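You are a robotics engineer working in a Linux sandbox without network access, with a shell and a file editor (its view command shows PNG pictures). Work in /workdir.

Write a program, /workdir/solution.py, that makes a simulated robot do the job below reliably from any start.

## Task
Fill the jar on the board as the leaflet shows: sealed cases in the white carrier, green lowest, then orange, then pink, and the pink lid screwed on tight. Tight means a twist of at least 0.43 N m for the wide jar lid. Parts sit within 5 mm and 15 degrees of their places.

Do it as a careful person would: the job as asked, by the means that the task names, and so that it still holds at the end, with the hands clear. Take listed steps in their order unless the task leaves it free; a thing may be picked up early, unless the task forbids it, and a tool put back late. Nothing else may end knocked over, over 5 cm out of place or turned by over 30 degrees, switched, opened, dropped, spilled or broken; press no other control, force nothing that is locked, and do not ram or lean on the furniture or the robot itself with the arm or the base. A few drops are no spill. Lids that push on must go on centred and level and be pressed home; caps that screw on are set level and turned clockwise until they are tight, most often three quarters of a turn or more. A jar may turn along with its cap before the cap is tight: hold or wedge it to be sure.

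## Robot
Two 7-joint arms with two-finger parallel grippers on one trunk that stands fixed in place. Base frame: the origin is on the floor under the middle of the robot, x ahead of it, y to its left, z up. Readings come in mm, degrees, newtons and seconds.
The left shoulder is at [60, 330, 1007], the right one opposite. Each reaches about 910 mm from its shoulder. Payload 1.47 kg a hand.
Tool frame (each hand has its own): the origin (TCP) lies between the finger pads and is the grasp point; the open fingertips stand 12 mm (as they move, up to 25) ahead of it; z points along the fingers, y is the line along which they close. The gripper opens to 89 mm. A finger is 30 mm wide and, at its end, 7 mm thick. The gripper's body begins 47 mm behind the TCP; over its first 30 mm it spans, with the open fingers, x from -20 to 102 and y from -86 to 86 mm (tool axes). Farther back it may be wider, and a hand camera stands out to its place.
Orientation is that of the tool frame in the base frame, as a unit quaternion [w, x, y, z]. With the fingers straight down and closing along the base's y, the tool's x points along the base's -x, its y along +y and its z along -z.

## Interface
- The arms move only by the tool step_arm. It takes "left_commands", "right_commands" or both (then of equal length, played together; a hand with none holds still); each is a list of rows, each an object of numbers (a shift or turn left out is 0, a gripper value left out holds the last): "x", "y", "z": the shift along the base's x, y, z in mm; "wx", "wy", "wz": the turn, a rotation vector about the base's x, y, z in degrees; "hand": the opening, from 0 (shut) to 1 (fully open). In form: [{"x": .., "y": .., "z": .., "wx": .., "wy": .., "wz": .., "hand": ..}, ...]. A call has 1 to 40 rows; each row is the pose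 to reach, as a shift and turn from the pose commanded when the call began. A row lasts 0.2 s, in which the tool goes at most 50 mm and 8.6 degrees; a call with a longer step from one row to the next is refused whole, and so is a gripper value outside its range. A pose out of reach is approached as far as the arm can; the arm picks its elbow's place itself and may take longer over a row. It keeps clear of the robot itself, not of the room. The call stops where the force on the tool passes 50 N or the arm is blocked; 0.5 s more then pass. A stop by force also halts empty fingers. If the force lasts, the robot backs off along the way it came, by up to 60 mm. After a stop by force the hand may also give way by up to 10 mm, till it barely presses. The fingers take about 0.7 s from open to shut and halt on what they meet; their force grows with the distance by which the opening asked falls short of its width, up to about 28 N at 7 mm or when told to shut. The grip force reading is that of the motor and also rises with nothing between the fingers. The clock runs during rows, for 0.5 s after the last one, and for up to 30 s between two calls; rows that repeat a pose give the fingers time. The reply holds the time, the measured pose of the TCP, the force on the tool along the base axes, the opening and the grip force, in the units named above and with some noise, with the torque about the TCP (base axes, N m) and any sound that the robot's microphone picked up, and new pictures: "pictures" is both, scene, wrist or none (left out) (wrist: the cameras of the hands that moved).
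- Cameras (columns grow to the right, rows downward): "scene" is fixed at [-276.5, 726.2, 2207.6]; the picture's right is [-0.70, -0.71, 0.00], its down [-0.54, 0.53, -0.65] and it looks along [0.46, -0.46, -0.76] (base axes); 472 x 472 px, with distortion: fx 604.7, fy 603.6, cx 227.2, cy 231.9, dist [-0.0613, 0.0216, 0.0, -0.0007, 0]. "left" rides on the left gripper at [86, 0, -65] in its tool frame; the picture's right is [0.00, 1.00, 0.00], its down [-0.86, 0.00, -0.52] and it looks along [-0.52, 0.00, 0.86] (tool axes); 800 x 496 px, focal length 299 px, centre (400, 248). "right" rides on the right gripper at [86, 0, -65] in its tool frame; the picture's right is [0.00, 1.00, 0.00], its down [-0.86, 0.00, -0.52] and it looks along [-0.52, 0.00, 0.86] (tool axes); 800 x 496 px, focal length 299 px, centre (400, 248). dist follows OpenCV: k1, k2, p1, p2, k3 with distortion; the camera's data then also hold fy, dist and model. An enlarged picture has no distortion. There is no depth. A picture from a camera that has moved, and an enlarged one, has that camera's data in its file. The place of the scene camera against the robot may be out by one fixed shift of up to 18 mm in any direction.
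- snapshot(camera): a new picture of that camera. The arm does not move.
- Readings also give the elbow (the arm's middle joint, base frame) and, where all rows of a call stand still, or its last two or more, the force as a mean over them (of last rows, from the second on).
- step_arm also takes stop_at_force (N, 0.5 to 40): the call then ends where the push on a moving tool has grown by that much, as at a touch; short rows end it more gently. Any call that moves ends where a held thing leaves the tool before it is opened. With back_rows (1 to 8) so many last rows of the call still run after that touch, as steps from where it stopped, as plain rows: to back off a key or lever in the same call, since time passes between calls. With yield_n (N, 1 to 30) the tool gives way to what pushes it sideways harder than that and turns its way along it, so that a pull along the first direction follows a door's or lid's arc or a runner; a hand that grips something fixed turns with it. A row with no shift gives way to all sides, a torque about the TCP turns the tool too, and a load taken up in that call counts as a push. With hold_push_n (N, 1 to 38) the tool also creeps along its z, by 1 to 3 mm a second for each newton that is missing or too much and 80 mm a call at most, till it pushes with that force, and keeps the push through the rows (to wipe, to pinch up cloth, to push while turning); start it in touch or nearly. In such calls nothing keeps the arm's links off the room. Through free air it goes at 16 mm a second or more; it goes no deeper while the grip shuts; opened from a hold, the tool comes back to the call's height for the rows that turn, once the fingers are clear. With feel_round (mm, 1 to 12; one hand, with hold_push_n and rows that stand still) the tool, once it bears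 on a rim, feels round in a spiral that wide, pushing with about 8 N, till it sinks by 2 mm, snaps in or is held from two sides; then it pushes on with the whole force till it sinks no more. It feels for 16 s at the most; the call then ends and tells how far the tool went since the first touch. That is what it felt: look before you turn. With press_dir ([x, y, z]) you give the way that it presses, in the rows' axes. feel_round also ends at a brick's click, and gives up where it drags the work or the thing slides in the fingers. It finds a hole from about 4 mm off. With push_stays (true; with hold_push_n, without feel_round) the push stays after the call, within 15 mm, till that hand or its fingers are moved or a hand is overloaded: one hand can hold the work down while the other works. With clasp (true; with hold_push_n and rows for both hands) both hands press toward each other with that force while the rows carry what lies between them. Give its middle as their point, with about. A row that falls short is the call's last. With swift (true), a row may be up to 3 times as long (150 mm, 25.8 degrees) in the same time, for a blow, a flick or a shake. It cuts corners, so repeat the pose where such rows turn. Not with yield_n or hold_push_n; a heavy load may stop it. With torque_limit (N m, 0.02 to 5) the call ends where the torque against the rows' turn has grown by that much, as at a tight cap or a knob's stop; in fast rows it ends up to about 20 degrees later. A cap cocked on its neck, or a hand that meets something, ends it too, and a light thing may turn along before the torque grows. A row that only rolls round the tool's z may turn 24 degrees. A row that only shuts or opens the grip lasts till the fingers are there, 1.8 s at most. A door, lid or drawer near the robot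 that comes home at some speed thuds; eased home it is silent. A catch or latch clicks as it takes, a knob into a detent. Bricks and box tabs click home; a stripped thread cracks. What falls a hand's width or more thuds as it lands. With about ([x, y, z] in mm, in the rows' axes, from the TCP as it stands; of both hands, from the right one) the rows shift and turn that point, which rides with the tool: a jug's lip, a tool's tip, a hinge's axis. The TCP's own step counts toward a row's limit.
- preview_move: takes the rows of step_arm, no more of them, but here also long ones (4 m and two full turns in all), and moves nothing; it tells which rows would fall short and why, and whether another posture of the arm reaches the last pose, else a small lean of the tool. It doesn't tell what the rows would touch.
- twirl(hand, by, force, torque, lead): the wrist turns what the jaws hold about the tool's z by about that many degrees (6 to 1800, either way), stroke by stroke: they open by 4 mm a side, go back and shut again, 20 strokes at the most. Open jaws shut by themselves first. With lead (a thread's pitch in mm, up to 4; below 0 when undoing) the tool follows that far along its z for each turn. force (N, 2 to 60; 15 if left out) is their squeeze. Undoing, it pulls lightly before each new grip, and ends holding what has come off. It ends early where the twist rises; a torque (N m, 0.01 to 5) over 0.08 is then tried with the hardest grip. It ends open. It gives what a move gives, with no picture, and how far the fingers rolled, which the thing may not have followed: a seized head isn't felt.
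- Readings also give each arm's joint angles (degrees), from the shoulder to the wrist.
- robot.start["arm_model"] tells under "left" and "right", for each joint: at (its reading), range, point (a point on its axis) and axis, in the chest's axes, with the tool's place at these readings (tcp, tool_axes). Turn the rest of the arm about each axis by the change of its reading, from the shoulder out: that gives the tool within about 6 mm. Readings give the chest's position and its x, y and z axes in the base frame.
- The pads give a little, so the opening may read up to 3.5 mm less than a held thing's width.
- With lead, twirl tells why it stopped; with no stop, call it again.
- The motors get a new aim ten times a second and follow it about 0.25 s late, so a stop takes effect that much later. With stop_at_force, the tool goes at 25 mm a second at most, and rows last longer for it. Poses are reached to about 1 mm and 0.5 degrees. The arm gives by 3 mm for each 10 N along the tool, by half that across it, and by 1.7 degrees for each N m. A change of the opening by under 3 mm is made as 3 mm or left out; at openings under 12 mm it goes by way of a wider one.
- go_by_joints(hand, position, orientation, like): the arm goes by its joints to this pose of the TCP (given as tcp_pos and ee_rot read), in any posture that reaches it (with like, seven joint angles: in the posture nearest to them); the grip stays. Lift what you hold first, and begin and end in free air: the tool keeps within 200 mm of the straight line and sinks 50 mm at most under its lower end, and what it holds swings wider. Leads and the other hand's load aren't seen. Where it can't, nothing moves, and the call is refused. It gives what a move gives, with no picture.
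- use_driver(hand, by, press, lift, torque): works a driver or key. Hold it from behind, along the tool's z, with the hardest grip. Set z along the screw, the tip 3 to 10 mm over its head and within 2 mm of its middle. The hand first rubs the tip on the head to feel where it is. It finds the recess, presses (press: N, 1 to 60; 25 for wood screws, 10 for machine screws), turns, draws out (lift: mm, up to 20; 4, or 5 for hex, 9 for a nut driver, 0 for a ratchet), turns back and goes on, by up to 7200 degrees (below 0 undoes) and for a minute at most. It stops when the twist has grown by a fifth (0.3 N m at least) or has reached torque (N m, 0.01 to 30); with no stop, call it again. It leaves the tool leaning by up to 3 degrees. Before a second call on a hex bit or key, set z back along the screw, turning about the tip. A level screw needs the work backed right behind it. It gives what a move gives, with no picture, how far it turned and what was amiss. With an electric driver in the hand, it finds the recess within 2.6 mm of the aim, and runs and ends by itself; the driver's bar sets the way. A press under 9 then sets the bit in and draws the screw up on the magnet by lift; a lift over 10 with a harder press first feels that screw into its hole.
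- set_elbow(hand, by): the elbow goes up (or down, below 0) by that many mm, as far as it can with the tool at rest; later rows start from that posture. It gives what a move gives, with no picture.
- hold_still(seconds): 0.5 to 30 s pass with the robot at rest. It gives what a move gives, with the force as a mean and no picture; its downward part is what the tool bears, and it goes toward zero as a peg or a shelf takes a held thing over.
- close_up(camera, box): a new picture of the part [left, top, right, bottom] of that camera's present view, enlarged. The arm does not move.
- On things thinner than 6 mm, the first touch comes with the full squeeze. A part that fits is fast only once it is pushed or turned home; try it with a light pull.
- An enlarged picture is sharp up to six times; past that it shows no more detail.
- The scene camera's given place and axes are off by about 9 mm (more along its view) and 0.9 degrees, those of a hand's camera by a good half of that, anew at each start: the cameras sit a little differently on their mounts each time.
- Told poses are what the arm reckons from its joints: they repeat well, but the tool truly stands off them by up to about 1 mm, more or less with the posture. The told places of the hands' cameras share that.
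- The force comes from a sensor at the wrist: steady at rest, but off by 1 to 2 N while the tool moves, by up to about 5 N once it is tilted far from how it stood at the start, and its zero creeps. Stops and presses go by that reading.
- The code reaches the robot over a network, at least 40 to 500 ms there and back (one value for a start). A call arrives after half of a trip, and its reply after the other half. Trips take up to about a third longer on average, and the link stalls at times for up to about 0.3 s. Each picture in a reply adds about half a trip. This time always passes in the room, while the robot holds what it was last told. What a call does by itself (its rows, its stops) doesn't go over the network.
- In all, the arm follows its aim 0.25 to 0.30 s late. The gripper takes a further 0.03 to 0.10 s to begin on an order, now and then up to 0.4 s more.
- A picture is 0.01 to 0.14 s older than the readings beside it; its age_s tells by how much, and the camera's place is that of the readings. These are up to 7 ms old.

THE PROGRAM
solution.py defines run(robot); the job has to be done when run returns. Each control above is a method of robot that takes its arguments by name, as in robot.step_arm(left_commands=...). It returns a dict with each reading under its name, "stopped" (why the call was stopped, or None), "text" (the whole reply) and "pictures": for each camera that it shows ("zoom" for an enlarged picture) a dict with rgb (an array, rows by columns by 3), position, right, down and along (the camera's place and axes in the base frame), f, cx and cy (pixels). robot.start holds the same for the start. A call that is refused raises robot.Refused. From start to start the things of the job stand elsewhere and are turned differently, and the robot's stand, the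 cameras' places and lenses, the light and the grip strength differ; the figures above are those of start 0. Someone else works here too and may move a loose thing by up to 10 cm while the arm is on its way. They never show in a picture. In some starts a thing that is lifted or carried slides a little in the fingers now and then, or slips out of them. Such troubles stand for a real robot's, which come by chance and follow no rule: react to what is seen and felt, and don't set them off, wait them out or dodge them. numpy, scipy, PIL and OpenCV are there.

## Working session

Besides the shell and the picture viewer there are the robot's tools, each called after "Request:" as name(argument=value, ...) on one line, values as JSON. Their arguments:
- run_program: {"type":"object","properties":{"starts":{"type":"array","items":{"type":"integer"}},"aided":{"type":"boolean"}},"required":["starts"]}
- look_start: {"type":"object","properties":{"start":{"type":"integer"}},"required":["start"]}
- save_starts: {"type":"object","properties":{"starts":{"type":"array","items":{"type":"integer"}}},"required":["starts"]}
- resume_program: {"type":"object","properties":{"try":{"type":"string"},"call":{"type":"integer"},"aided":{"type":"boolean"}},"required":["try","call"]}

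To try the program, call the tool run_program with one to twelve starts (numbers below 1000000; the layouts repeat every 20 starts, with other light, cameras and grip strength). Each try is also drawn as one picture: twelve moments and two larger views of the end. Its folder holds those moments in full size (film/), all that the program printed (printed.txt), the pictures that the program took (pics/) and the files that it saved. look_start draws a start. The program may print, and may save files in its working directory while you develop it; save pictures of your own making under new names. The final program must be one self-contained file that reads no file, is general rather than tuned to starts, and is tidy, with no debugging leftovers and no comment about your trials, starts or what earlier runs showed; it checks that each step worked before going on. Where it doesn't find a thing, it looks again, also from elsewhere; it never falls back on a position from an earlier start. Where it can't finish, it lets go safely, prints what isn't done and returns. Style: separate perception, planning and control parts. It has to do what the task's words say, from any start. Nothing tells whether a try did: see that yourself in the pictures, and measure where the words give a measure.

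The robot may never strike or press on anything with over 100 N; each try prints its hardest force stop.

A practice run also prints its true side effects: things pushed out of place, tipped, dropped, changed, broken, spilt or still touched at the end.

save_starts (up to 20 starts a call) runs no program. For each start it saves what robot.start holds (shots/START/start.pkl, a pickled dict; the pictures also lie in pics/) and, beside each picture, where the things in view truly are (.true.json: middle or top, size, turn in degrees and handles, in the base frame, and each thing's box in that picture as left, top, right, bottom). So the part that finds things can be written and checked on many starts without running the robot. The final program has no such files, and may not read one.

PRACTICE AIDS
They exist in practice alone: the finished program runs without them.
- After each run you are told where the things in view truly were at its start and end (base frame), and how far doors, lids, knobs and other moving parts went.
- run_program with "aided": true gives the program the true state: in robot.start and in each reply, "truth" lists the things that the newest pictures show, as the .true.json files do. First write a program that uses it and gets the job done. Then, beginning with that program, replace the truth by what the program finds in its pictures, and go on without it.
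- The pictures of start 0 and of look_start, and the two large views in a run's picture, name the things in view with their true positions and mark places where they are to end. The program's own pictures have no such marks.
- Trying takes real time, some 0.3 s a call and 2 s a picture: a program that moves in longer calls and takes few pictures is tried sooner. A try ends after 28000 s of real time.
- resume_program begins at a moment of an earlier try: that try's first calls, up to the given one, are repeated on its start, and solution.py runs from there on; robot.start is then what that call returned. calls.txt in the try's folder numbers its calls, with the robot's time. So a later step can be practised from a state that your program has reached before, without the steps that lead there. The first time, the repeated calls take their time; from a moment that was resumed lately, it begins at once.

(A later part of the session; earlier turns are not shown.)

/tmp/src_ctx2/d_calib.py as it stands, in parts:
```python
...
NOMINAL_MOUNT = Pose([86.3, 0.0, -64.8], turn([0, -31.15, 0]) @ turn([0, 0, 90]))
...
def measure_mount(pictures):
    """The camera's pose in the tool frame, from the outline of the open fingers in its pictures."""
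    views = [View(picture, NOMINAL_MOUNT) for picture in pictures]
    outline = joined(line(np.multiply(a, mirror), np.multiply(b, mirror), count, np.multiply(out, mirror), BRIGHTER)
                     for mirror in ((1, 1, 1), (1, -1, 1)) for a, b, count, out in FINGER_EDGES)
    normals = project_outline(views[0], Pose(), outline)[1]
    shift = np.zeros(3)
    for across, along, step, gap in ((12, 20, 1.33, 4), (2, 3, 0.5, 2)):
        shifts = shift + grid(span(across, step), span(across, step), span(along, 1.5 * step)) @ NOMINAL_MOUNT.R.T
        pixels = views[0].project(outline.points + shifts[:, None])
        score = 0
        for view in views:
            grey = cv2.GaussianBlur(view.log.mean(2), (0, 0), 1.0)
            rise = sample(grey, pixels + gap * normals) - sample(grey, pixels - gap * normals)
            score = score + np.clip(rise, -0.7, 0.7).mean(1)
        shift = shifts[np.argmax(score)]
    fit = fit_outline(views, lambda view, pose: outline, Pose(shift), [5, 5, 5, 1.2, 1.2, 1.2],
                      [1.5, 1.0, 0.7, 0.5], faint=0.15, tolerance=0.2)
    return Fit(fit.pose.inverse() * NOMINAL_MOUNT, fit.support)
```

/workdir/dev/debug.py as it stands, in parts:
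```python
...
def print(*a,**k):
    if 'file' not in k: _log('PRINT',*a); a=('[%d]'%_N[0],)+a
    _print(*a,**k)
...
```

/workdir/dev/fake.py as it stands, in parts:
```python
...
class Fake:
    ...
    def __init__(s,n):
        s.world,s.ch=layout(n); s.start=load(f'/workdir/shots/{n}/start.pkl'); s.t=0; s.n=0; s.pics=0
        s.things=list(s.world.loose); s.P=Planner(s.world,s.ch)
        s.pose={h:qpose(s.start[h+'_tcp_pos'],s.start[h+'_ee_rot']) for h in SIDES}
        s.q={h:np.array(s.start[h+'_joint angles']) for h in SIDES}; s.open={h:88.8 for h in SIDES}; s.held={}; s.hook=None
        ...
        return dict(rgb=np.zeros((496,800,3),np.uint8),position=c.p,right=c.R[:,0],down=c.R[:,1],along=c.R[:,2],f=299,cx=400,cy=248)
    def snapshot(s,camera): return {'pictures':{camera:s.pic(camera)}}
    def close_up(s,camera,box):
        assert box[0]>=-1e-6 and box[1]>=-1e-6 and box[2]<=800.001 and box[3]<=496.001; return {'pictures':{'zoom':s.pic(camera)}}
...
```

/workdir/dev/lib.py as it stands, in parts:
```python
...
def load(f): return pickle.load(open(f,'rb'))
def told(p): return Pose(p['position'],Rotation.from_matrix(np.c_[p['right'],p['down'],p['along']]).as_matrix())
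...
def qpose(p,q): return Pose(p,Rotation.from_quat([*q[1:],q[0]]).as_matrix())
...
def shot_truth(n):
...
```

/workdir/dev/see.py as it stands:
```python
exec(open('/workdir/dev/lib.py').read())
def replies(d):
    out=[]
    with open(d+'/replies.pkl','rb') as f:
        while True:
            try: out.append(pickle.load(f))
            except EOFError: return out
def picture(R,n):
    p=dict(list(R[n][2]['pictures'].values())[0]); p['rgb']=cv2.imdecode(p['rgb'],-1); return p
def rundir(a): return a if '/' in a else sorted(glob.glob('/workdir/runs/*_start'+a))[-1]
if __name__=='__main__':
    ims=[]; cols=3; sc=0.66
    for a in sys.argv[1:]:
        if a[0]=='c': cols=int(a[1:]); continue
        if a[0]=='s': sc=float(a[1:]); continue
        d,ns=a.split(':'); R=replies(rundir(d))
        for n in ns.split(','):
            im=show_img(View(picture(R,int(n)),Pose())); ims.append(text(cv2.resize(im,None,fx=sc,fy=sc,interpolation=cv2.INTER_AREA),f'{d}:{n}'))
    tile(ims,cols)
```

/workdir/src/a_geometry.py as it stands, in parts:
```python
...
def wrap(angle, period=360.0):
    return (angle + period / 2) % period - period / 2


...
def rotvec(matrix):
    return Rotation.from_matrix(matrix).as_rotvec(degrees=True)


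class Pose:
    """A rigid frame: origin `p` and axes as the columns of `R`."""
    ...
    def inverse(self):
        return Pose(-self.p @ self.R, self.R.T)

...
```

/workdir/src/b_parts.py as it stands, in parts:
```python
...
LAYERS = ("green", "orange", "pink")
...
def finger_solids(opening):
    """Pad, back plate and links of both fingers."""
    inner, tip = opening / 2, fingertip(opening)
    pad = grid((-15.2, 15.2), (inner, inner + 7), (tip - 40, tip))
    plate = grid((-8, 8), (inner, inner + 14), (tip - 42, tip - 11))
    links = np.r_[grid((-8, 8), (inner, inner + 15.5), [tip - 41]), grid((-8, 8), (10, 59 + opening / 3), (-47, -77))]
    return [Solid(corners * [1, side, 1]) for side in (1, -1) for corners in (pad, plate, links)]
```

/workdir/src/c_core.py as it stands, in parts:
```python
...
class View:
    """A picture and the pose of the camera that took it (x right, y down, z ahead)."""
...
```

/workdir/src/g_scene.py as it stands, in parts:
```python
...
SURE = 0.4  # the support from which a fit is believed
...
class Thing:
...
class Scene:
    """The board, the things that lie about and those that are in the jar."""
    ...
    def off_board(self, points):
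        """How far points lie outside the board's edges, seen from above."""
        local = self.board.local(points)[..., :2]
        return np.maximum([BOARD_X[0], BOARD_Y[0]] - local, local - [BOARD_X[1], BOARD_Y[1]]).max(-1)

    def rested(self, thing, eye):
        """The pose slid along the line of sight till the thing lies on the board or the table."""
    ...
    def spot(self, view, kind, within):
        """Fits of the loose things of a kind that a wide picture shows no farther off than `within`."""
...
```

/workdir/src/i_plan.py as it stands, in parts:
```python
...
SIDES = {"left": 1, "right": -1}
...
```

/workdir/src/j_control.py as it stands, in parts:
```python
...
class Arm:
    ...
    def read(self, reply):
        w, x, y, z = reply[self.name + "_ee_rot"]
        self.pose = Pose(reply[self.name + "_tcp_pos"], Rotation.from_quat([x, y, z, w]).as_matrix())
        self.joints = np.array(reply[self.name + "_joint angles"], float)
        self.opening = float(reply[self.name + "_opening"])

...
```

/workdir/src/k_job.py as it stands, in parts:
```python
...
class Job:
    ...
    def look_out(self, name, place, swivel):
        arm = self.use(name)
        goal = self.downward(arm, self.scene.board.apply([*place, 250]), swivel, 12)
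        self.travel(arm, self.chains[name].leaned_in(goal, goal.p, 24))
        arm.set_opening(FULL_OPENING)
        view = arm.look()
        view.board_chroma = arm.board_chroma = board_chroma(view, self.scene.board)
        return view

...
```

Request:
run_program(starts=[102,104,105,106,108,109])

```text
start 102: the program ran to its end; ended at 80 s after 24 calls; force stops 0; side effects: none; picture: runs/017_start102/film.png
truly, at the start (base frame, mm): case carrier middle [305.0, -40.0, 805.0], turned -60.0 degrees; sealed case middle [483.0, 63.0, 770.0], turned -178.0 degrees; sealed case middle [413.0, 238.0, 770.0], turned 17.0 degrees; sealed case middle [302.0, -174.0, 770.0], turned -80.0 degrees; sealed case middle [305.0, 120.0, 770.0], turned 88.0 degrees; sealed case middle [404.0, -151.0, 770.0], turned -37.0 degrees; sealed case middle [250.0, -270.0, 770.0], turned 56.0 degrees; sealed case middle [521.0, 141.0, 767.0], turned -69.0 degrees; sealed case middle [390.0, 74.0, 770.0], turned -93.0 degrees; sealed case middle [244.0, 232.0, 770.0], turned -175.0 degrees; wide jar lid middle [407.0, -303.0, 782.0], turned -87.0 degrees; wide jar middle [437.0, -40.0, 810.0], turned -90.0 degrees; case lid middle [553.0, 292.0, 769.0], turned to -0.0 degrees (shut 0.0, open 170.0); spare case middle [553.0, 292.0, 759.0], turned -96.0 degrees; case lid middle [605.0, 285.0, 769.0], turned to -0.0 degrees (shut 0.0, open 170.0); jar board middle [377.0, -40.0, 759.0], turned -90.0 degrees
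truly, at the end (base frame, mm): case carrier middle [305.0, -40.0, 805.0], turned -60.0 degrees; sealed case middle [483.0, 63.0, 770.0], turned -178.0 degrees; sealed case middle [413.0, 238.0, 770.0], turned 17.0 degrees; sealed case middle [302.0, -174.0, 770.0], turned -80.0 degrees; sealed case middle [305.0, 120.0, 770.0], turned 88.0 degrees; sealed case middle [404.0, -151.0, 770.0], turned -37.0 degrees; sealed case middle [250.0, -270.0, 770.0], turned 56.0 degrees; sealed case middle [521.0, 141.0, 767.0], turned -69.0 degrees; sealed case middle [390.0, 74.0, 770.0], turned -93.0 degrees; sealed case middle [244.0, 232.0, 770.0], turned -175.0 degrees; wide jar lid middle [407.0, -303.0, 782.0], turned -87.0 degrees; wide jar middle [437.0, -40.0, 810.0], turned -90.0 degrees; jar board middle [377.0, -40.0, 759.0], turned -90.0 degrees; jar lid middle [605.0, -98.0, 859.0], turned -160.0 degrees; case lid middle [553.0, 292.0, 769.0], turned to -0.0 degrees (shut 0.0, open 170.0); knobbed jar middle [605.0, -98.0, 800.0], turned -160.0 degrees
truly, parts that move: case lid turns from 0 (shut) to 170 (open) degrees: -0 at the start, -0 to -0 on the way, -0 at the end; case lid turns from 0 (shut) to 170 (open) degrees: -0 at the start, -0 to -0 on the way, -0 at the end; case lid turns from 0 (shut) to 170 (open) degrees: -0 at the start, -0 to -0 on the way, -0 at the end
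[15] Trying again: no way was found to take the green case.
[15] Trying again: no way was found to take the green case.
[18] Trying again: no way was found to take the green case.
[20] Trying again: no way was found to take the green case.
[22] Trying again: no way was found to take the green case.
ME(robot)
                              ~~~~~~^^^^^^^
  File "solution.py", line 1686, in RESUME
    m=job.persist(job.take,'green',plan); job.lay_down(m.goal); arm=job.arm; home=m.goal; side=choice['side']; bay=choice['bay']
  File "solution.py", line 1515, in persist
    return step(*arguments)
  File "solution.py", line 1394, in take
    move, hover = self.approach(kind, plan)
                  ~~~~~~~~~~~~~^^^^^^^^^^^^
  File "solution.py", line 1378, in approach
    raise Trouble(f"no way was found to take the {things[0].name}")
<run_path>.Trouble: no way was found to take the green case

calls 24 robot s 79.4 real s 165

start 104: the program ran to its end; ended at 55 s after 28 calls; force stops 0; side effects: none; picture: runs/017_start104/film.png
truly, at the start (base frame, mm): case carrier middle [355.0, 10.0, 805.0], turned -60.0 degrees; sealed case middle [509.0, 283.0, 770.0], turned -47.0 degrees; sealed case middle [334.0, 245.0, 770.0], turned -110.0 degrees; sealed case middle [283.0, -188.0, 766.0], turned -34.0 degrees; sealed case middle [444.0, 238.0, 770.0], turned -63.0 degrees; sealed case middle [448.0, 155.0, 770.0], turned -158.0 degrees; sealed case middle [305.0, -265.0, 770.0], turned 141.0 degrees; sealed case middle [506.0, 182.0, 770.0], turned -96.0 degrees; sealed case middle [377.0, -243.0, 770.0], turned -113.0 degrees; sealed case middle [309.0, 188.0, 770.0], turned 94.0 degrees; wide jar lid middle [485.0, -175.0, 782.0],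 turned -90.0 degrees; wide jar middle [487.0, 10.0, 810.0], turned -90.0 degrees; jar board middle [427.0, 10.0, 759.0], turned -90.0 degrees; jar lid middle [655.0, -48.0, 859.0], turned -160.0 degrees; jar leaflet middle [670.0, -325.0, 883.0], turned -90.0 degrees; case lid middle [603.0, 342.0, 769.0], turned to -0.0 degrees (shut 0.0, open 170.0)
truly, at the end (base frame, mm): case carrier middle [364.0, -60.0, 805.0], turned -56.0 degrees; sealed case middle [509.0, 283.0, 770.0], turned -47.0 degrees; sealed case middle [330.0, 90.0, 770.0], turned -93.0 degrees; sealed case middle [283.0, -188.0, 766.0], turned -34.0 degrees; sealed case middle [444.0, 238.0, 770.0], turned -63.0 degrees; sealed case middle [448.0, 155.0, 770.0], turned -158.0 degrees; sealed case middle [305.0, -265.0, 770.0], turned 141.0 degrees; sealed case middle [506.0, 182.0, 770.0], turned -96.0 degrees; sealed case middle [377.0, -243.0, 770.0], turned -113.0 degrees; sealed case middle [309.0, 188.0, 770.0], turned 94.0 degrees; wide jar lid middle [485.0, -175.0, 782.0], turned -90.0 degrees; jar board middle [427.0, 10.0, 759.0], turned -90.0 degrees; wide jar middle [487.0, 10.0, 810.0], turned -90.0 degrees; jar lid middle [655.0, -48.0, 859.0], turned -160.0 degrees; knobbed jar middle [655.0, -48.0, 800.0], turned -160.0 degrees; case lid middle [744.0, -13.0, 784.0], turned to -0.0 degrees (shut 0.0, open 170.0)
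truly, parts that move: case lid turns from 0 (shut) to 170 (open) degrees: -0 at the start, -0 to -0 on the way, -0 at the end; case lid turns from 0 (shut) to 170 (open) degrees: -0 at the start, -0 to -0 on the way, -0 at the end; case lid turns from 0 (shut) to 170 (open) degrees: -0 at the start, -0 to -0 on the way, -0 at the end
 recent call last):
  File "solution.py", line 1658, in run
    if 'RESUME' in globals(): RESUME(robot)
                              ~~~~~~^^^^^^^
  File "solution.py", line 1690, in RESUME
    arm.glide(up(home*m.grip,Z+150),up(seat*m.grip,Z+150)); job.gauge_carrier(arm.look_at(car.middle,70)); car.pose=car.pose.at_height(Z)
                                                            ~~~~~~~~~~~~~~~~~^^^^^^^^^^^^^^^^^^^^^^^^^^^^
  File "solution.py", line 1365, in gauge_carrier
    raise Trouble("the carrier is not seen where it was")
<run_path>.Trouble: the carrier is not seen where it was

calls 28 robot s 54.6 real s 97

start 105: the program ran to its end; ended at 79 s after 50 calls; force stops 0; side effects: jar carrier is still touched; sealed green is still touched; picture: runs/017_start105/film.png
truly, at the start (base frame, mm): case carrier middle [305.0, 60.0, 805.0], turned -60.0 degrees; sealed case middle [496.0, 310.0, 770.0], turned 92.0 degrees; sealed case middle [476.0, 174.0, 770.0], turned -82.0 degrees; sealed case middle [478.0, -43.0, 770.0], turned -89.0 degrees; sealed case middle [284.0, 215.0, 770.0], turned -141.0 degrees; sealed case middle [414.0, 215.0, 770.0], turned -5.0 degrees; sealed case middle [282.0, -201.0, 770.0], turned 58.0 degrees; sealed case middle [378.0, 339.0, 770.0], turned 78.0 degrees; sealed case middle [318.0, -100.0, 770.0], turned 67.0 degrees; sealed case middle [343.0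, 192.0, 770.0], turned 1.0 degrees; wide jar lid middle [419.0, -226.0, 781.0], turned -116.0 degrees; wide jar middle [437.0, 60.0, 810.0], turned -90.0 degrees; jar board middle [377.0, 60.0, 759.0], turned -90.0 degrees; jar lid middle [605.0, 2.0, 859.0], turned -160.0 degrees; jar leaflet middle [620.0, -275.0, 883.0], turned -90.0 degrees; knobbed jar middle [605.0, 2.0, 800.0], turned -160.0 degrees
truly, at the end (base frame, mm): case carrier middle [305.0, 60.0, 805.0], turned -60.0 degrees; sealed case middle [275.0, 61.0, 774.0], turned -84.0 degrees; sealed case middle [476.0, 174.0, 770.0], turned -82.0 degrees; sealed case middle [478.0, -43.0, 770.0], turned -89.0 degrees; sealed case middle [414.0, 215.0, 770.0], turned -5.0 degrees; sealed case middle [282.0, -201.0, 770.0], turned 58.0 degrees; sealed case middle [378.0, 339.0, 770.0], turned 78.0 degrees; sealed case middle [318.0, -100.0, 770.0], turned 66.0 degrees; sealed case middle [343.0, 192.0, 770.0], turned 0.0 degrees; wide jar lid middle [419.0, -226.0, 781.0], turned -116.0 degrees; jar board middle [377.0, 60.0, 759.0], turned -90.0 degrees; wide jar middle [437.0, 60.0, 810.0], turned -90.0 degrees; knobbed jar middle [605.0, 2.0, 800.0], turned -160.0 degrees; jar lid middle [605.0, 2.0, 859.0], turned -160.0 degrees; case lid middle [553.0, 392.0, 769.0], turned to -0.0 degrees (shut 0.0, open 170.0); spare case middle [553.0, 392.0, 759.0], turned -96.0 degrees
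truly, parts that move: case lid turns from 0 (shut) to 170 (open) degrees: -0 at the start, -0 to -0 on the way, -0 at the end; case lid turns from 0 (shut) to 170 (open) degrees: -0 at the start, -0 to -0 on the way, -0 at the end; case lid turns from 0 (shut) to 170 (open) degrees: -0 at the start, -0 to -0 on the way, -0 at the end
Traceback (most recent call last):
  File "solution.py", line 1658, in run
    if 'RESUME' in globals(): RESUME(robot)
                              ~~~~~~^^^^^^^
  File "solution.py", line 1713, in RESUME
    arm.set_opening(48); arm.glide((at*o).shifted(60*UP),(at*o).shifted(12*UP),at*o); arm.seize(th,o)
                                                                                      ~~~~~~~~~^^^^^^
  File "solution.py", line 1201, in seize
    raise Trouble(f"the fingers did not close on the {thing.name}")
<run_path>.Trouble: the fingers did not close on the green case

calls 50 robot s 79.4 real s 141

start 106: the program ran to its end; ended at 201 s after 124 calls; force stops 0; side effects: jar carrier is still touched; sealed green is still touched; picture: runs/017_start106/film.png
truly, at the start (base frame, mm): case carrier middle [355.0, 10.0, 805.0], turned -60.0 degrees; sealed case middle [499.0, 302.0, 765.0], turned -90.0 degrees; sealed case middle [523.0, 110.0, 770.0], turned 36.0 degrees; sealed case middle [304.0, -170.0, 770.0], turned 15.0 degrees; sealed case middle [295.0, -115.0, 770.0], turned -175.0 degrees; sealed case middle [315.0, 192.0, 770.0], turned 104.0 degrees; sealed case middle [361.0, -266.0, 770.0], turned -4.0 degrees; sealed case middle [551.0, 261.0, 770.0], turned 1.0 degrees; sealed case middle [352.0, -100.0, 770.0], turned -98.0 degrees; sealed case middle [466.0, 109.0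, 770.0], turned 176.0 degrees; wide jar lid middle [476.0, -195.0, 782.0], turned 82.0 degrees; wide jar middle [487.0, 10.0, 810.0], turned -90.0 degrees; jar board middle [427.0, 10.0, 759.0], turned -90.0 degrees; jar leaflet middle [670.0, -325.0, 883.0], turned -90.0 degrees; jar lid middle [655.0, -48.0, 859.0], turned -160.0 degrees; knobbed jar middle [655.0, -48.0, 800.0], turned -160.0 degrees
truly, at the end (base frame, mm): case carrier middle [353.0, 9.0, 805.0], turned -62.0 degrees; sealed case middle [499.0, 302.0, 765.0], turned -90.0 degrees; sealed case middle [523.0, 110.0, 770.0], turned 36.0 degrees; sealed case middle [323.0, 11.0, 774.0], turned -79.0 degrees; sealed case middle [295.0, -115.0, 770.0], turned -175.0 degrees; sealed case middle [315.0, 192.0, 770.0], turned 104.0 degrees; sealed case middle [361.0, -266.0, 770.0], turned -4.0 degrees; sealed case middle [551.0, 261.0, 770.0], turned 1.0 degrees; sealed case middle [352.0, -100.0, 770.0], turned -98.0 degrees; sealed case middle [466.0, 109.0, 770.0], turned 176.0 degrees; wide jar lid middle [476.0, -195.0, 782.0], turned 82.0 degrees; jar board middle [427.0, 10.0, 759.0], turned -90.0 degrees; wide jar middle [487.0, 10.0, 810.0], turned -90.0 degrees; knobbed jar middle [655.0, -48.0, 800.0], turned -160.0 degrees; jar lid middle [655.0, -48.0, 859.0], turned -160.0 degrees; earplug middle [736.0, -11.0, 758.0], turned -81.0 degrees
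truly, parts that move: case lid turns from 0 (shut) to 170 (open) degrees: -0 at the start, -0 to -0 on the way, -0 at the end
Traceback (most recent call last):
  File "solution.py", line 1658, in run
    if 'RESUME' in globals(): RESUME(robot)
                              ~~~~~~^^^^^^^
  File "solution.py", line 1713, in RESUME
    arm.set_opening(48); arm.glide((at*o).shifted(60*UP),(at*o).shifted(12*UP),at*o); arm.seize(th,o)
                                                                                      ~~~~~~~~~^^^^^^
  File "solution.py", line 1201, in seize
    raise Trouble(f"the fingers did not close on the {thing.name}")
<run_path>.Trouble: the fingers did not close on the green case

calls 124 robot s 201.3 real s 324

start 108: the program ran to its end; ended at 222 s after 149 calls; force stops 0; side effects: jar carrier is still touched; picture: runs/017_start108/film.png
truly, at the start (base frame, mm): case carrier middle [266.0, -9.0, 805.0], turned -5.0 degrees; sealed case middle [229.0, 153.0, 765.0], turned 177.0 degrees; sealed case middle [355.0, 163.0, 770.0], turned 99.0 degrees; sealed case middle [268.0, -136.0, 770.0], turned 77.0 degrees; sealed case middle [330.0, 259.0, 770.0], turned 129.0 degrees; sealed case middle [430.0, 173.0, 770.0], turned -156.0 degrees; sealed case middle [302.0, -230.0, 770.0], turned -93.0 degrees; sealed case middle [457.0, 266.0, 770.0], turned -38.0 degrees; sealed case middle [247.0, -254.0, 770.0], turned 120.0 degrees; sealed case middle [524.0, 201.0, 766.0], turned -42.0 degrees; wide jar lid middle [420.0, -203.0, 782.0], turned -19.0 degrees; jar lid middle [605.0, -48.0, 859.0], turned -160.0 degrees; jar leaflet middle [620.0, -325.0, 883.0], turned -90.0 degrees; wide jar middle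 [437.0, 10.0, 810.0], turned -90.0 degrees; knobbed jar middle [605.0, -48.0, 800.0], turned -160.0 degrees; jar board middle [377.0, 10.0, 759.0], turned -90.0 degrees
truly, at the end (base frame, mm): case carrier middle [303.0, -78.0, 805.0], turned -7.0 degrees; sealed case middle [229.0, 153.0, 765.0], turned 178.0 degrees; sealed case middle [355.0, 163.0, 770.0], turned 99.0 degrees; sealed case middle [287.0, -98.0, 774.0], turned -36.0 degrees; sealed case middle [330.0, 259.0, 770.0], turned 129.0 degrees; sealed case middle [430.0, 173.0, 770.0], turned -156.0 degrees; sealed case middle [302.0, -230.0, 770.0], turned -93.0 degrees; sealed case middle [457.0, 266.0, 770.0], turned -38.0 degrees; sealed case middle [247.0, -254.0, 770.0], turned 120.0 degrees; sealed case middle [524.0, 201.0, 766.0], turned -42.0 degrees; wide jar lid middle [420.0, -203.0, 782.0], turned -19.0 degrees; jar board middle [377.0, 10.0, 759.0], turned -90.0 degrees; wide jar middle [437.0, 10.0, 810.0], turned -90.0 degrees; knobbed jar middle [605.0, -48.0, 800.0], turned -160.0 degrees; jar lid middle [605.0, -48.0, 859.0], turned -160.0 degrees; jar leaflet middle [620.0, -325.0, 883.0], turned -90.0 degrees
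truly, parts that move: case lid turns from 0 (shut) to 170 (open) degrees: -0 at the start, -0 to -0 on the way, -0 at the end
all last):
  File "solution.py", line 1658, in run
    if 'RESUME' in globals(): RESUME(robot)
                              ~~~~~~^^^^^^^
  File "solution.py", line 1700, in RESUME
    arm.set_opening(45); arm.glide((home*g).backed(14),home*g); arm.seize(th,g)
                         ~~~~~~~~~^^^^^^^^^^^^^^^^^^^^^^^^^^^^
  File "solution.py", line 1187, in glide
    self.arrive(poses[-1])
    ~~~~~~~~~~~^^^^^^^^^^^
  File "solution.py", line 1166, in arrive
    raise Trouble(f"the {self.name} arm was stopped short of its goal")
<run_path>.Trouble: the right arm was stopped short of its goal

calls 149 robot s 221.7 real s 399

start 109: the program ran to its end; ended at 105 s after 46 calls; force stops 0; side effects: none; picture: runs/017_start109/film.png
truly, at the start (base frame, mm): case carrier middle [305.0, -40.0, 805.0], turned -60.0 degrees; sealed case middle [366.0, 157.0, 770.0], turned 3.0 degrees; sealed case middle [459.0, 130.0, 770.0], turned -163.0 degrees; sealed case middle [312.0, -183.0, 770.0], turned -91.0 degrees; sealed case middle [524.0, 69.0, 766.0], turned 118.0 degrees; sealed case middle [386.0, 68.0, 770.0], turned 165.0 degrees; sealed case middle [232.0, -268.0, 766.0], turned -18.0 degrees; sealed case middle [490.0, 194.0, 770.0], turned -10.0 degrees; sealed case middle [324.0, -311.0, 770.0], turned 17.0 degrees; sealed case middle [230.0, 209.0, 766.0], turned 46.0 degrees; wide jar lid middle [435.0, -225.0, 782.0], turned -90.0 degrees; wide jar middle [437.0, -40.0, 810.0], turned -90.0 degrees; jar board middle [377.0, -40.0, 759.0], turned -90.0 degrees; jar lid middle [605.0, -98.0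, 859.0], turned -160.0 degrees; jar leaflet middle [620.0, -375.0, 883.0], turned -90.0 degrees; case lid middle [553.0, 292.0, 769.0], turned to -0.0 degrees (shut 0.0, open 170.0)
truly, at the end (base frame, mm): case carrier middle [305.0, -40.0, 805.0], turned -60.0 degrees; sealed case middle [366.0, 157.0, 770.0], turned 3.0 degrees; sealed case middle [459.0, 130.0, 770.0], turned -163.0 degrees; sealed case middle [312.0, -183.0, 770.0], turned -91.0 degrees; sealed case middle [524.0, 69.0, 766.0], turned 118.0 degrees; sealed case middle [386.0, 68.0, 770.0], turned 165.0 degrees; sealed case middle [232.0, -268.0, 766.0], turned -18.0 degrees; sealed case middle [490.0, 194.0, 770.0], turned -10.0 degrees; sealed case middle [324.0, -311.0, 770.0], turned 17.0 degrees; sealed case middle [230.0, 209.0, 766.0], turned 46.0 degrees; wide jar lid middle [435.0, -225.0, 782.0], turned -90.0 degrees; wide jar middle [437.0, -40.0, 810.0], turned -90.0 degrees; case lid middle [553.0, 292.0, 769.0], turned to -0.0 degrees (shut 0.0, open 170.0); spare case middle [553.0, 292.0, 759.0], turned -96.0 degrees; jar board middle [377.0, -40.0, 759.0], turned -90.0 degrees; case lid middle [605.0, 285.0, 769.0], turned to -0.0 degrees (shut 0.0, open 170.0)
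truly, parts that move: case lid turns from 0 (shut) to 170 (open) degrees: -0 at the start, -0 to -0 on the way, -0 at the end; case lid turns from 0 (shut) to 170 (open) degrees: -0 at the start, -0 to -0 on the way, -0 at the end; case lid turns from 0 (shut) to 170 (open) degrees: -0 at the start, -0 to -0 on the way, -0 at the end; case lid turns from 0 (shut) to 170 (open) degrees: -0 at the start, -0 to -0 on the way, -0 at the end
[17] Trying again: the green case is no longer where it was seen.
[24] Trying again: the green case is no longer where it was seen.
[31] Trying again: the green case is no longer where it was seen.
[36] Trying again: the green case is no longer where it was seen.
[41] Trying again: the green case is no longer where it was seen.
Traceback (most recent call last):
  File "solution.py", line 1658, in run
    if 'RESUME' in globals(): RESUME(robot)
                              ~~~~~~^^^^^^^
  File "solution.py", line 1686, in RESUME
    m=job.persist(job.take,'green',plan); job.lay_down(m.goal); arm=job.arm; home=m.goal; side=choice['side']; bay=choice['bay']
  File "solution.py", line 1515, in persist
    return step(*arguments)
  File "solution.py", line 1401, in take
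    raise Trouble(f"the {thing.name} is no longer where it was seen")
<run_path>.Trouble: the green case is no longer where it was seen

calls 46 robot s 105.0 real s 196
```

```bash
cd /workdir; cat > dev/drops.py <<'E'
import sys,glob,numpy as np
rows=[]
for d in sys.argv[1:]:
    r=[[float(x) for x in l.split('DROP')[1].split()] for l in open(d+'/log.txt') if 'DROP' in l]
    print(d,len(r)); rows+=r
R=np.array(rows); np.set_printoptions(precision=1,suppress=True,linewidth=200)
for v in sorted(set(R[:,0])):
    r=R[R[:,0]==v]; y=np.sort(np.abs(r[:,1]))
    print(int(v),len(r),'yaw rms %.1f'%np.sqrt((y**2).mean()),'top',y[-6:],'x %.1f±%.1f'%(r[:,2].mean(),r[:,2].std()),'y rms %.1f'%np.sqrt((r[:,3]**2).mean()),'max off',np.sort(np.hypot(r[:,2],r[:,3]))[-3:],'tilt max %.0f'%r[:,4].max(),'sup min %.2f'%r[:,5].min())
E
python3 dev/drops.py runs/017_*
```

```text
runs/017_start102 0
runs/017_start104 0
runs/017_start105 2
runs/017_start106 9
runs/017_start108 11
runs/017_start109 0
0 5 yaw rms 5.4 top [0.4 1.7 2.2 7.6 9.1] x -0.7±0.6 y rms 1.6 max off [2.1 2.2 2.3] tilt max 0 sup min 0.71
1 5 yaw rms 4.6 top [1.3 3.2 3.8 6.1 6.6] x 0.3±1.6 y rms 1.7 max off [1.5 3.1 3.9] tilt max 1 sup min 0.70
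2 4 yaw rms 7.1 top [ 0.1  2.   3.7 13.5] x 1.1±1.2 y rms 1.2 max off [1.2 1.8 3.4] tilt max 0 sup min 0.69
3 3 yaw rms 5.5 top [1.1 4.  8.5] x -0.1±0.5 y rms 1.9 max off [0.6 0.7 3.3] tilt max 0 sup min 0.71
4 3 yaw rms 4.8 top [1.7 1.9 8. ] x -0.7±0.7 y rms 1.3 max off [0.7 1.9 1.9] tilt max 0 sup min 0.71
5 2 yaw rms 3.4 top [0.2 4.8] x 1.2±0.4 y rms 0.2 max off [0.8 1.6] tilt max 1 sup min 0.71
```

```bash
cd /workdir; for v in 0 1 2 3 4 5; do echo "variant $v"; for d in runs/012_*; do grep "DROP $v" $d/log.txt | awk '{printf "(%s|%s,%s) ", $(NF-4),$(NF-3),$(NF-2)}'; echo; done | grep .; done; python3 -c "import mujoco; print(mujoco.__version__)"
```

```text
variant 0
(0.0|-0.5,0.3) (-2.5|-2.6,16.9) (-3.6|0.9,0.6) (-14.3|4.0,19.5) (2.0|0.2,0.4) (1.8|1.0,0.1) (-4.2|-0.5,0.3) (-2.3|0.0,2.7) 
(4.3|3.3,0.7) 
(1.9|-0.6,-1.5) (2.4|-0.4,-1.4) (2.2|0.1,-1.2) (0.1|-3.7,-1.2) (0.4|0.2,-1.3) (1.6|-5.5,-8.8) (0.0|0.4,-1.5) (7.2|-9.9,0.3) 
variant 1
(0.1|1.3,16.9) (-0.6|1.5,16.4) (2.0|-1.2,-0.4) (3.5|-0.4,1.0) (0.2|0.2,0.0) (1.2|-0.1,-0.2) (4.4|-3.2,14.6) (3.3|0.2,0.4) 
(-2.2|5.5,0.8) 
(-0.1|0.5,-1.2) (1.9|0.1,-1.8) (-8.7|0.9,17.8) (-2.0|5.8,-1.4) (-1.0|0.2,-6.8) (-2.1|6.3,-1.0) (-1.5|-0.4,-2.3) (1.9|4.9,-1.3) 
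variant 2
(-2.0|-0.0,-0.1) (-4.3|0.5,4.0) (-1.9|5.1,1.3) (-1.6|0.9,0.1) (-1.3|0.3,1.3) (4.4|1.0,1.9) (4.9|-5.7,5.5) (2.9|0.5,0.4) 
(-1.0|1.2,-0.6) 
(1.9|-2.3,-8.9) (0.2|-5.7,-2.8) (0.1|-7.0,-1.7) (-0.2|0.4,-1.6) (2.1|0.2,-1.3) (-0.5|-5.0,-1.8) (-0.7|-0.1,-1.2) (-0.6|-5.8,-2.2) 
variant 3
(0.1|-0.6,0.1) (1.3|0.7,-12.4) (1.6|-1.9,-6.7) (-0.2|0.7,-16.3) (3.2|8.0,-6.1) (-3.2|1.2,16.2) (-0.3|0.8,0.3) (2.2|-1.3,0.2) 
(2.1|10.8,0.0) (0.2|6.6,-1.7) (-3.1|5.8,0.7) (2.6|-0.7,-2.6) (0.2|-0.6,-1.2) (15.8|0.3,-6.4) (-0.2|-0.2,-1.4) (-2.9|4.0,-0.2) 
variant 4
(9.5|-9.4,-1.7) (3.2|-6.9,3.2) (6.0|-18.0,1.8) (-16.8|4.2,5.6) (1.7|-7.2,1.5) (9.0|-13.6,-0.6) (-4.5|-3.3,1.4) (7.1|1.0,1.2) 
(4.6|2.8,-1.5) (1.3|-6.7,0.5) (-3.5|-2.4,-2.7) (0.0|0.6,2.4) (2.3|1.8,-0.7) (1.5|2.6,-1.6) (7.7|-9.1,0.6) (-7.4|-10.1,0.8) 
variant 5
(1.3|0.3,0.7) (-3.3|-0.4,-2.5) (1.4|0.5,0.3) (0.9|0.6,4.6) (0.4|-0.4,3.4) (0.9|2.2,6.8) (-4.6|-0.7,1.6) (1.2|-0.6,4.4) 
(-2.1|0.1,-2.0) (1.5|0.6,-1.9) (0.1|-0.4,-3.1) (-1.8|-0.4,-1.1) (-1.3|-0.0,-1.6) (1.1|-0.2,-1.4) (-1.0|-1.3,-3.0) (0.9|1.1,-10.6) 
3.10.0
```

```bash
cd /workdir; grep -v drift runs/017_start109/log.txt | grep -E "green|^\[ 1[3-7]" | cut -c1-200 | head -24; python3 dev/see.py 109:15,17,24 c2 s0.8
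```

```text
[ 12  13.5]    spot green sup 0.59 [467.2 131.5 753.2] yaw 102.6 tilt 11.6 rested [460.4 130.1 769. ] seal 0.41
[ 12  13.5]    spot green sup 0.75 [ 312.  -187.2  764.7] yaw -179.3 tilt 3.4 rested [ 312.1 -183.4  769. ] seal 0.46
[ 12  13.5]    spot green sup 0.71 [367.2 159.  764.4] yaw -88.4 tilt 13.8 rested [366.  157.5 772.9] seal 0.39
[ 12  13.5]    spot green sup 0.75 [451.1 140.7 793.5] yaw 105.7 tilt 1.5 rested [462.2 166.4 769. ] seal 0.36
[ 12  13.5]    spot green sup 0.71 [357.3 170.5 791.8] yaw -86.6 tilt 2.1 rested [360.4 196.6 769. ] seal 0.79
[ 12  13.5]    spot green sup 0.81 [ 304.6 -177.1  795.1] yaw 179.6 tilt 1.0 rested [ 303.5 -177.6  769. ] seal 0.50
[ 13  23.5] r go_b  [ 307.1 -177.4  924.8] err [-0.4  0.3 -0.1 -0.1  0.2  0. ] open 88.9 F [0.4, -0.4, -0.1] T [0.06, 0.07, 0.01] j7 -148  
[ 14  24.8] r step  [ 307.4 -177.4  925. ] err [-0.1  0.3  0.1 -0.1  0.2  0. ] open 45.4 F [0.6, -0.2, 0.0] T [0.03, 0.08, 0.01] j7 -148  
[ 15  24.8]    spot carrier sup 0.23 [308.7 -17.4 758.7] yaw 64.7 tilt 0.0 rested [308.2 -18.3 759.9] 
[ 15  24.8]    spot green sup 0.78 [ 300.9 -177.2  791.8] yaw 179.8 tilt 1.1 rested [ 310.  -177.3  769. ] seal 0.63
[ 15  24.8]    spot orange sup 0.68 [ 220.9 -263.   788.8] yaw -105.4 tilt 24.9 rested [ 220.8 -273.4  764.5] seal 0.74
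[ 15  24.8]    spot pink sup 0.80 [ 313.7 -305.8  791.2] yaw -73.0 tilt 0.4 rested [ 324.  -320.2  769. ] seal 0.61
[ 16  29.7] r step  [ 314.4 -177.6  822.1] err [ 0.4 -0.3 -0.4 -0.3  0.2 -0.1] open 45.4 F [0.1, 0.0, 0.0] T [-0.01, 0.02, 0.01] j7 -148  
[ 17  29.7]    fit ['green'] sup 0.10 [ 309.1 -177.4  768.6] yaw -179.8 tilt 0.9 moved [-0.9 -0.1 -0.5 -0.1 -0.9  0.4]
[ 17  29.7] PRINT Trying again: the green case is no longer where it was seen.
[ 17  29.7] ===== recover
[ 20  35.3]    spot green sup 0.80 [459.8 142.  791.6] yaw 107.7 tilt 0.5 rested [462.  130.1 769. ] seal 0.69
[ 20  35.3]    spot green sup 0.71 [365.2 168.2 791.4] yaw -86.4 tilt 1.6 rested [356.7 159.4 769. ] seal 0.56
[ 22  40.6]    spot green sup 0.65 [459.3 142.1 792.3] yaw 107.2 tilt 10.8 rested [461.9 134.2 769. ] seal 0.53
[ 22  40.6]    spot green sup 0.74 [365.7 169.4 793.8] yaw -86.7 tilt 1.2 rested [356.7 164.4 769. ] seal 0.65
[ 24  46.4]    fit ['green'] sup 0.12 [460.8 135.3 768.7] yaw 107.4 tilt 1.5 moved [-1.1  1.  -0.3 -1.5 -0.2  0.1]
[ 24  46.4] PRINT Trying again: the green case is no longer where it was seen.
[ 27  53.9]    spot green sup 0.79 [363.1 146.3 793.2] yaw -86.3 tilt 2.9 rested [362.7 150.1 769. ] seal 0.63
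[ 27  53.9]    spot green sup 0.78 [456.8 119.5 792.5] yaw 107.7 tilt 0.9 rested [467.6 120.  769. ] seal 0.55
```

View /tmp/a.png

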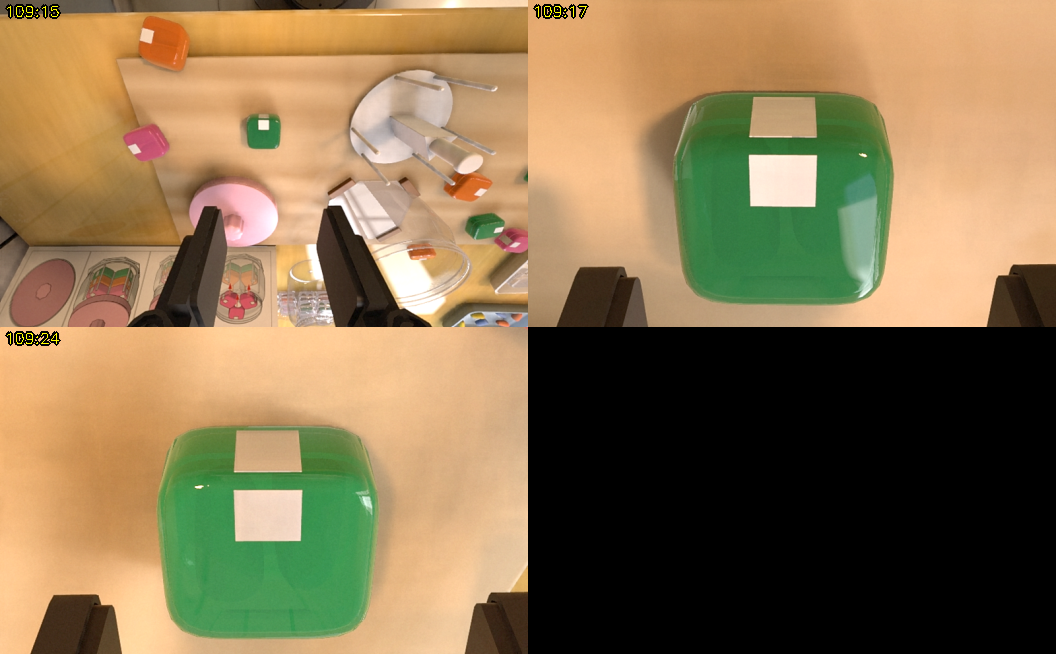

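```bash
cd /workdir; grep -E "measure_mount|fit_jar|find_board|view" runs/017_start109/log.txt | cut -c1-200 | head -24; python3 - <<'E'
exec(open('/workdir/dev/see.py').read().split("if __name__")[0])
for d in ('runs/017_start109','runs/017_start108'):
  R=replies(d); s=R[0][2]
  for h in ('left','right'):
    p=s['pictures'][h]; T=qpose(s[h+'_tcp_pos'],s[h+'_ee_rot']); m=T.inverse()*told(p)
    print(h,m.p,rotvec(m.R@NOMINAL_MOUNT.R.T),p['f'],p['cx'],p['cy'],[k for k in p])
E
```

```text
[  3   3.2]    measure_mount sup 0.96 [-2.   3.9  0.1] yaw 0.0 tilt 0.6
[  3   3.2]    view l f 299 pose drift [-0.1  0.4  0.   0.   0.1 -0. ]
[  4   3.2]    measure_mount sup 0.54 [-2.9 -0.4 22.7] yaw 0.8 tilt 0.3
[  4   3.2]    view r f 299 pose drift [ 0.2 -0.5 -0.6  0.1 -0.1  0. ]
[  4   3.2]    find_board sup 0.37 [437.7 -40.1 759.1] yaw 0.0 tilt 0.0
[  7   8.9]    measure_mount sup 0.95 [-2.   3.9  0.1] yaw 0.0 tilt 0.6
[  7   8.9]    view l f 299 pose drift [-0.3  0.5  0.1 -0.1 -0.1  0.1]
[  8   8.9]    view l f 782 pose drift [ 0.6  0.1 -0.  -0.  -0.1  0.1]
[ 11  13.5]    measure_mount sup 0.46 [-2.5  1.8 18.9] yaw 0.8 tilt 0.4
[ 11  13.5]    view r f 299 pose drift [ 0.1 -0.  -0.4  0.1 -0.  -0.2]
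[ 12  13.5]    view r f 746 pose drift [ 0.1 -0.2  1.  -0.  -0.   0. ]
[ 12  13.5]    fit_jar sup 0.28 [436.9 -39.8 760. ] yaw 0.2 tilt 0.0
[ 12  13.5]    fit_jar sup 0.31 [437.  -39.7 759.9] yaw 0.1 tilt 0.0
[ 15  24.8]    view r f 299 pose drift [ 0.4  0.5 -0.3  0.  -0.1  0.1]
[ 17  29.7]    view r f 1044 pose drift [ 0.3  0.2 -0.   0.1 -0.1 -0. ]
[ 20  35.3]    view r f 299 pose drift [-0.1  0.1 -0.3  0.2 -0.   0.1]
[ 22  40.6]    view r f 299 pose drift [ 0.5 -0.1  0.  -0.  -0.1  0. ]
[ 24  46.4]    view r f 1054 pose drift [-0.2 -0.4 -0.9 -0.   0.1  0. ]
[ 27  53.9]    view r f 299 pose drift [ 0.4  0.1 -0.5  0.  -0.   0. ]
[ 29  58.8]    view r f 299 pose drift [ 0.3 -0.2 -0.2 -0.1 -0.  -0. ]
[ 31  64.8]    view r f 1048 pose drift [ 0.1  0.4 -0.4 -0.1 -0.1 -0.1]
[ 34  72.4]    view r f 299 pose drift [0.3 0.3 0.1 0.  0.  0. ]
[ 36  77.9]    view r f 1047 pose drift [ 1.   0.  -0.7  0.  -0.1 -0.1]
[ 39  85.8]    view r f 299 pose drift [ 0.4 -0.3 -0.1  0.  -0.  -0. ]
left [ 86.73   0.4  -65.03] [-0.03 -0.05  0.01] 298.6 400.0 248.0 ['position', 'right', 'down', 'along', 'f', 'cx', 'cy', 'age_s', 'rgb']
right [ 86.16   0.49 -64.55] [ 0.05 -0.02  0.01] 298.6 400.0 248.0 ['position', 'right', 'down', 'along', 'f', 'cx', 'cy', 'age_s', 'rgb']
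left [ 86.    -0.56 -65.  ] [-0.07  0.04  0.08] 298.6 400.0 248.0 ['position', 'right', 'down', 'along', 'f', 'cx', 'cy', 'age_s', 'rgb']
right [ 86.97  -0.4  -64.77] [-0.09  0.09  0.06] 298.6 400.0 248.0 ['position', 'right', 'down', 'along', 'f', 'cx', 'cy', 'age_s', 'rgb']
```

```bash
cd /workdir; cat > /tmp/m.py <<'E'
exec(open('/workdir/dev/see.py').read().split("if __name__")[0])
import re
src=open('src/d_calib.py').read().replace("((12, 20, 1.33, 4), (2, 3, 0.5, 2))","((18, 40, 1.5, 4), (2, 3, 0.5, 2))").replace("[5, 5, 5, 1.2, 1.2, 1.2]","[8, 8, 12, 1.2, 1.2, 1.2]")
exec(src)
R=replies('runs/017_start109')
t=time.time()
for n in (4,11):
    f=measure_mount([picture(R,n)]); d=NOMINAL_MOUNT.inverse()*f.pose; print(f.support,d.p,rotvec(d.R),time.time()-t)
A=[]
for n in range(40):
    s=load(f'shots/{n}/start.pkl')
    for h in ('left','right'):
        f=measure_mount([s['pictures'][h]]); d=NOMINAL_MOUNT.inverse()*f.pose; A.append(np.r_[d.p,rotvec(d.R),f.support])
A=np.array(A); print(A.std(0),A.min(0),A.max(0)); print(np.sort(A[:,2]))
E
python3 /tmp/m.py
```

```text
0.9084326398229223 [-3.6  -1.98 25.22] [ 0.08 -0.07  0.35] 0.7312602996826172
0.8829911078047898 [-3.7 -1.8 25.1] [ 0.22 -0.03  0.32] 1.2700564861297607
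[2.84 2.79 5.37 0.27 0.26 0.29 0.03] [ -6.57  -6.66 -12.38  -0.64  -0.49  -0.63   0.77] [ 6.91  6.37 11.89  0.45  0.74  0.6   0.97]
[-12.38 -11.59 -10.98 -10.3   -9.25  -8.27  -8.    -7.47  -7.38  -6.57  -6.29  -5.98  -5.75  -5.68  -5.39  -5.37  -5.34  -4.96  -4.63  -4.53  -4.07  -3.67  -3.64  -3.34
  -2.99  -2.95  -2.68  -2.57  -2.24  -2.09  -1.93  -1.86  -1.83  -1.82  -1.74  -1.31  -1.27  -1.25  -1.18  -1.18  -1.02  -0.73  -0.55  -0.19  -0.12   0.23   0.53   0.76
   0.83   0.94   0.95   0.98   1.48   1.55   1.64   1.8    2.09   2.84   3.36   3.65   3.69   3.69   3.75   4.23   4.94   5.13   5.23   5.23   5.41   5.68   5.92   6.
   7.11   8.07   8.31   8.66   8.78   9.25  10.48  11.89]
```

```bash
cd /workdir; python3 - <<'E'
s=open('src/d_calib.py').read()
s=s.replace("((12, 20, 1.33, 4), (2, 3, 0.5, 2))","((18, 40, 1.5, 4), (2, 3, 0.5, 2))").replace("[5, 5, 5, 1.2, 1.2, 1.2]","[6, 6, 8, 1.2, 1.2, 1.2]")
open('src/d_calib.py','w').write(s)
E
cat > dev/data.py <<'E'
exec(open('/workdir/dev/see.py').read().split("if __name__")[0])
def run_views(d):
    """[(call, kind, view)] with the run's own calibration, and the board."""
    R=replies(d); cks=sorted(glob.glob(d+'/ck/*.pkl'),key=lambda f:int(os.path.basename(f)[:-4]))
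    if R[0][2].get('time_s',0)>0 or len(cks)<2: return [],None
    st=load(cks[1]); f=d+'/mounts.pkl'
    if not os.path.exists(f):
        M={}
        for h in SIDES:
            ps=[picture(R,n) for n,(c,kw,r) in enumerate(R[:13]) if c=='snapshot' and kw['camera']==h]
            m=measure_mount(ps).pose; M[h]=(m.p,m.R)
        pickle.dump(M,open(f,'wb'))
    M=load(f); out=[]; op={}
    for n,(c,kw,r) in enumerate(R):
        if not isinstance(r,dict): continue
        for h in SIDES:
            if h+'_opening' in r: op[h]=r[h+'_opening']
        if c in('snapshot','close_up'):
            h=kw['camera']; p=picture(R,n); T=told(p)*NOMINAL_MOUNT.inverse()
            v=View(p,T*Pose(*M[h]),[(s,T) for s in finger_solids(op[h])],st['arms'][h]['board_chroma']); v.tool=T; v.opening=op[h]; v.arm=h
            out.append((n,c,v))
    return out,Pose(*st['scene']['board'][1:])
E
cat > /tmp/ev.py <<'E'
exec(open('/workdir/dev/data.py').read())
rows=[]
for d in sys.argv[1:]:
    V,board=run_views(d)
    if not V: continue
    T=[t for t in shot_truth(int(d.split('start')[1])) if t['name']=='sealed case']
    sc=Scene(board)
    for n,c,v in V:
        if c!='snapshot' or n<6: continue
        near=n>12 and v.opening<80
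        for col in LAYERS:
            for f in sc.spot(v,col,260 if near else np.inf):
                if f.support<SURE: continue
                p=sc.rested(Thing(col,f.pose),v.camera.p)
                t=min(T,key=lambda t:np.linalg.norm(p.p-t['centre'])); e=np.linalg.norm(p.p-t['centre'])
                if e>25: continue
                ye=wrap(p.yaw+90-t['yaw']); te=p.tilt-t.get('tilt',0)
                rows.append((near,e,ye,te))
                if e>6 or abs(ye)>10 or abs(te)>9: print(d[5:],n,col,'near' if near else 'far','e %.1f yaw %.0f tilt %.0f true %.0f sup %.2f off %.0f'%(e,ye,p.tilt,t.get('tilt',0),f.support,sc.off_board(p.p)))
A=np.array(rows)
for near in (0,1):
    a=np.abs(A[A[:,0]==near][:,1:]); print(near,len(a),np.percentile(a,[50,90,99],axis=0).round(1).tolist())
E
time python3 /tmp/ev.py runs/011_* runs/012_* runs/015_* runs/017_start109
```

```text
011_start43 7 green far e 3.5 yaw 4 tilt 15 true 0 sup 0.60 off -62
011_start43 11 pink far e 1.1 yaw 13 tilt 23 true 22 sup 0.64 off 14
011_start43 11 pink far e 4.5 yaw 15 tilt 16 true 27 sup 0.62 off 8
011_start48 63 orange near e 8.2 yaw -8 tilt 32 true 0 sup 0.52 off -35
011_start51 65 green near e 4.2 yaw -0 tilt 14 true 0 sup 0.65 off -8
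011_start51 84 orange near e 7.7 yaw 7 tilt 29 true 0 sup 0.42 off -100
012_start43 7 green far e 4.7 yaw 6 tilt 18 true 0 sup 0.57 off -62
012_start43 11 pink far e 0.6 yaw 16 tilt 23 true 22 sup 0.60 off 13
012_start43 11 pink far e 4.9 yaw 15 tilt 16 true 27 sup 0.62 off 8
012_start43 32 pink near e 2.2 yaw 149 tilt 159 true 22 sup 0.85 off 13
012_start44 7 orange far e 5.7 yaw 0 tilt 16 true 0 sup 0.64 off -114
012_start44 32 green near e 8.6 yaw -0 tilt 25 true 0 sup 0.48 off -8
012_start47 7 green far e 6.0 yaw -0 tilt 26 true 0 sup 0.55 off -3
012_start47 11 orange far e 2.5 yaw -2 tilt 19 true 0 sup 0.55 off -15
012_start47 15 orange near e 4.9 yaw -1 tilt 0 true 25 sup 0.47 off 10
012_start47 22 green far e 4.0 yaw -7 tilt 13 true 22 sup 0.57 off 15
012_start47 42 pink near e 9.7 yaw 29 tilt 32 true 0 sup 0.43 off -46
015_start100 7 orange far e 15.0 yaw 2 tilt 21 true 0 sup 0.41 off -11
015_start100 7 pink far e 4.8 yaw -3 tilt 20 true 0 sup 0.49 off -17
015_start101 7 green far e 7.8 yaw 4 tilt 0 true 22 sup 0.45 off 19
015_start102 7 pink far e 2.2 yaw 11 tilt 25 true 27 sup 0.48 off 9
015_start103 11 pink far e 2.0 yaw 14 tilt 21 true 22 sup 0.50 off 13
015_start103 11 pink far e 2.8 yaw 16 tilt 16 true 27 sup 0.58 off 11
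015_start106 7 pink far e 13.7 yaw 20 tilt 34 true 0 sup 0.50 off -22
015_start106 11 green far e 8.8 yaw 175 tilt 42 true 25 sup 0.57 off 4
015_start106 11 pink far e 5.7 yaw -0 tilt 22 true 0 sup 0.41 off -99
015_start107 7 green far e 2.5 yaw 179 tilt 15 true 22 sup 0.42 off 14
015_start107 7 green far e 6.1 yaw 0 tilt 25 true 0 sup 0.50 off -2
017_start109 7 green far e 2.9 yaw -1 tilt 14 true 0 sup 0.71 off -83
017_start109 7 orange far e 3.2 yaw 2 tilt 15 true 0 sup 0.72 off -126
017_start109 11 green far e 6.5 yaw -2 tilt 0 true 0 sup 0.75 off -53
017_start109 11 green far e 8.3 yaw 0 tilt 0 true 0 sup 0.71 off -75
017_start109 11 pink far e 7.5 yaw -0 tilt 0 true 0 sup 0.80 off -21
017_start109 29 orange near e 6.6 yaw 45 tilt 97 true 23 sup 0.55 off 8
017_start109 34 green near e 2.5 yaw 0 tilt 13 true 0 sup 0.63 off -53
017_start109 44 green near e 2.3 yaw 0 tilt 13 true 0 sup 0.61 off -53
0 318 [[1.9, 0.8, 0.0], [3.8, 3.4, 1.7], [8.2, 16.4, 22.0]]
1 173 [[1.8, 0.5, 0.0], [3.1, 2.7, 2.0], [8.3, 33.2, 43.7]]
real	2m26.129s
user	2m8.998s
sys	0m5.093s
```

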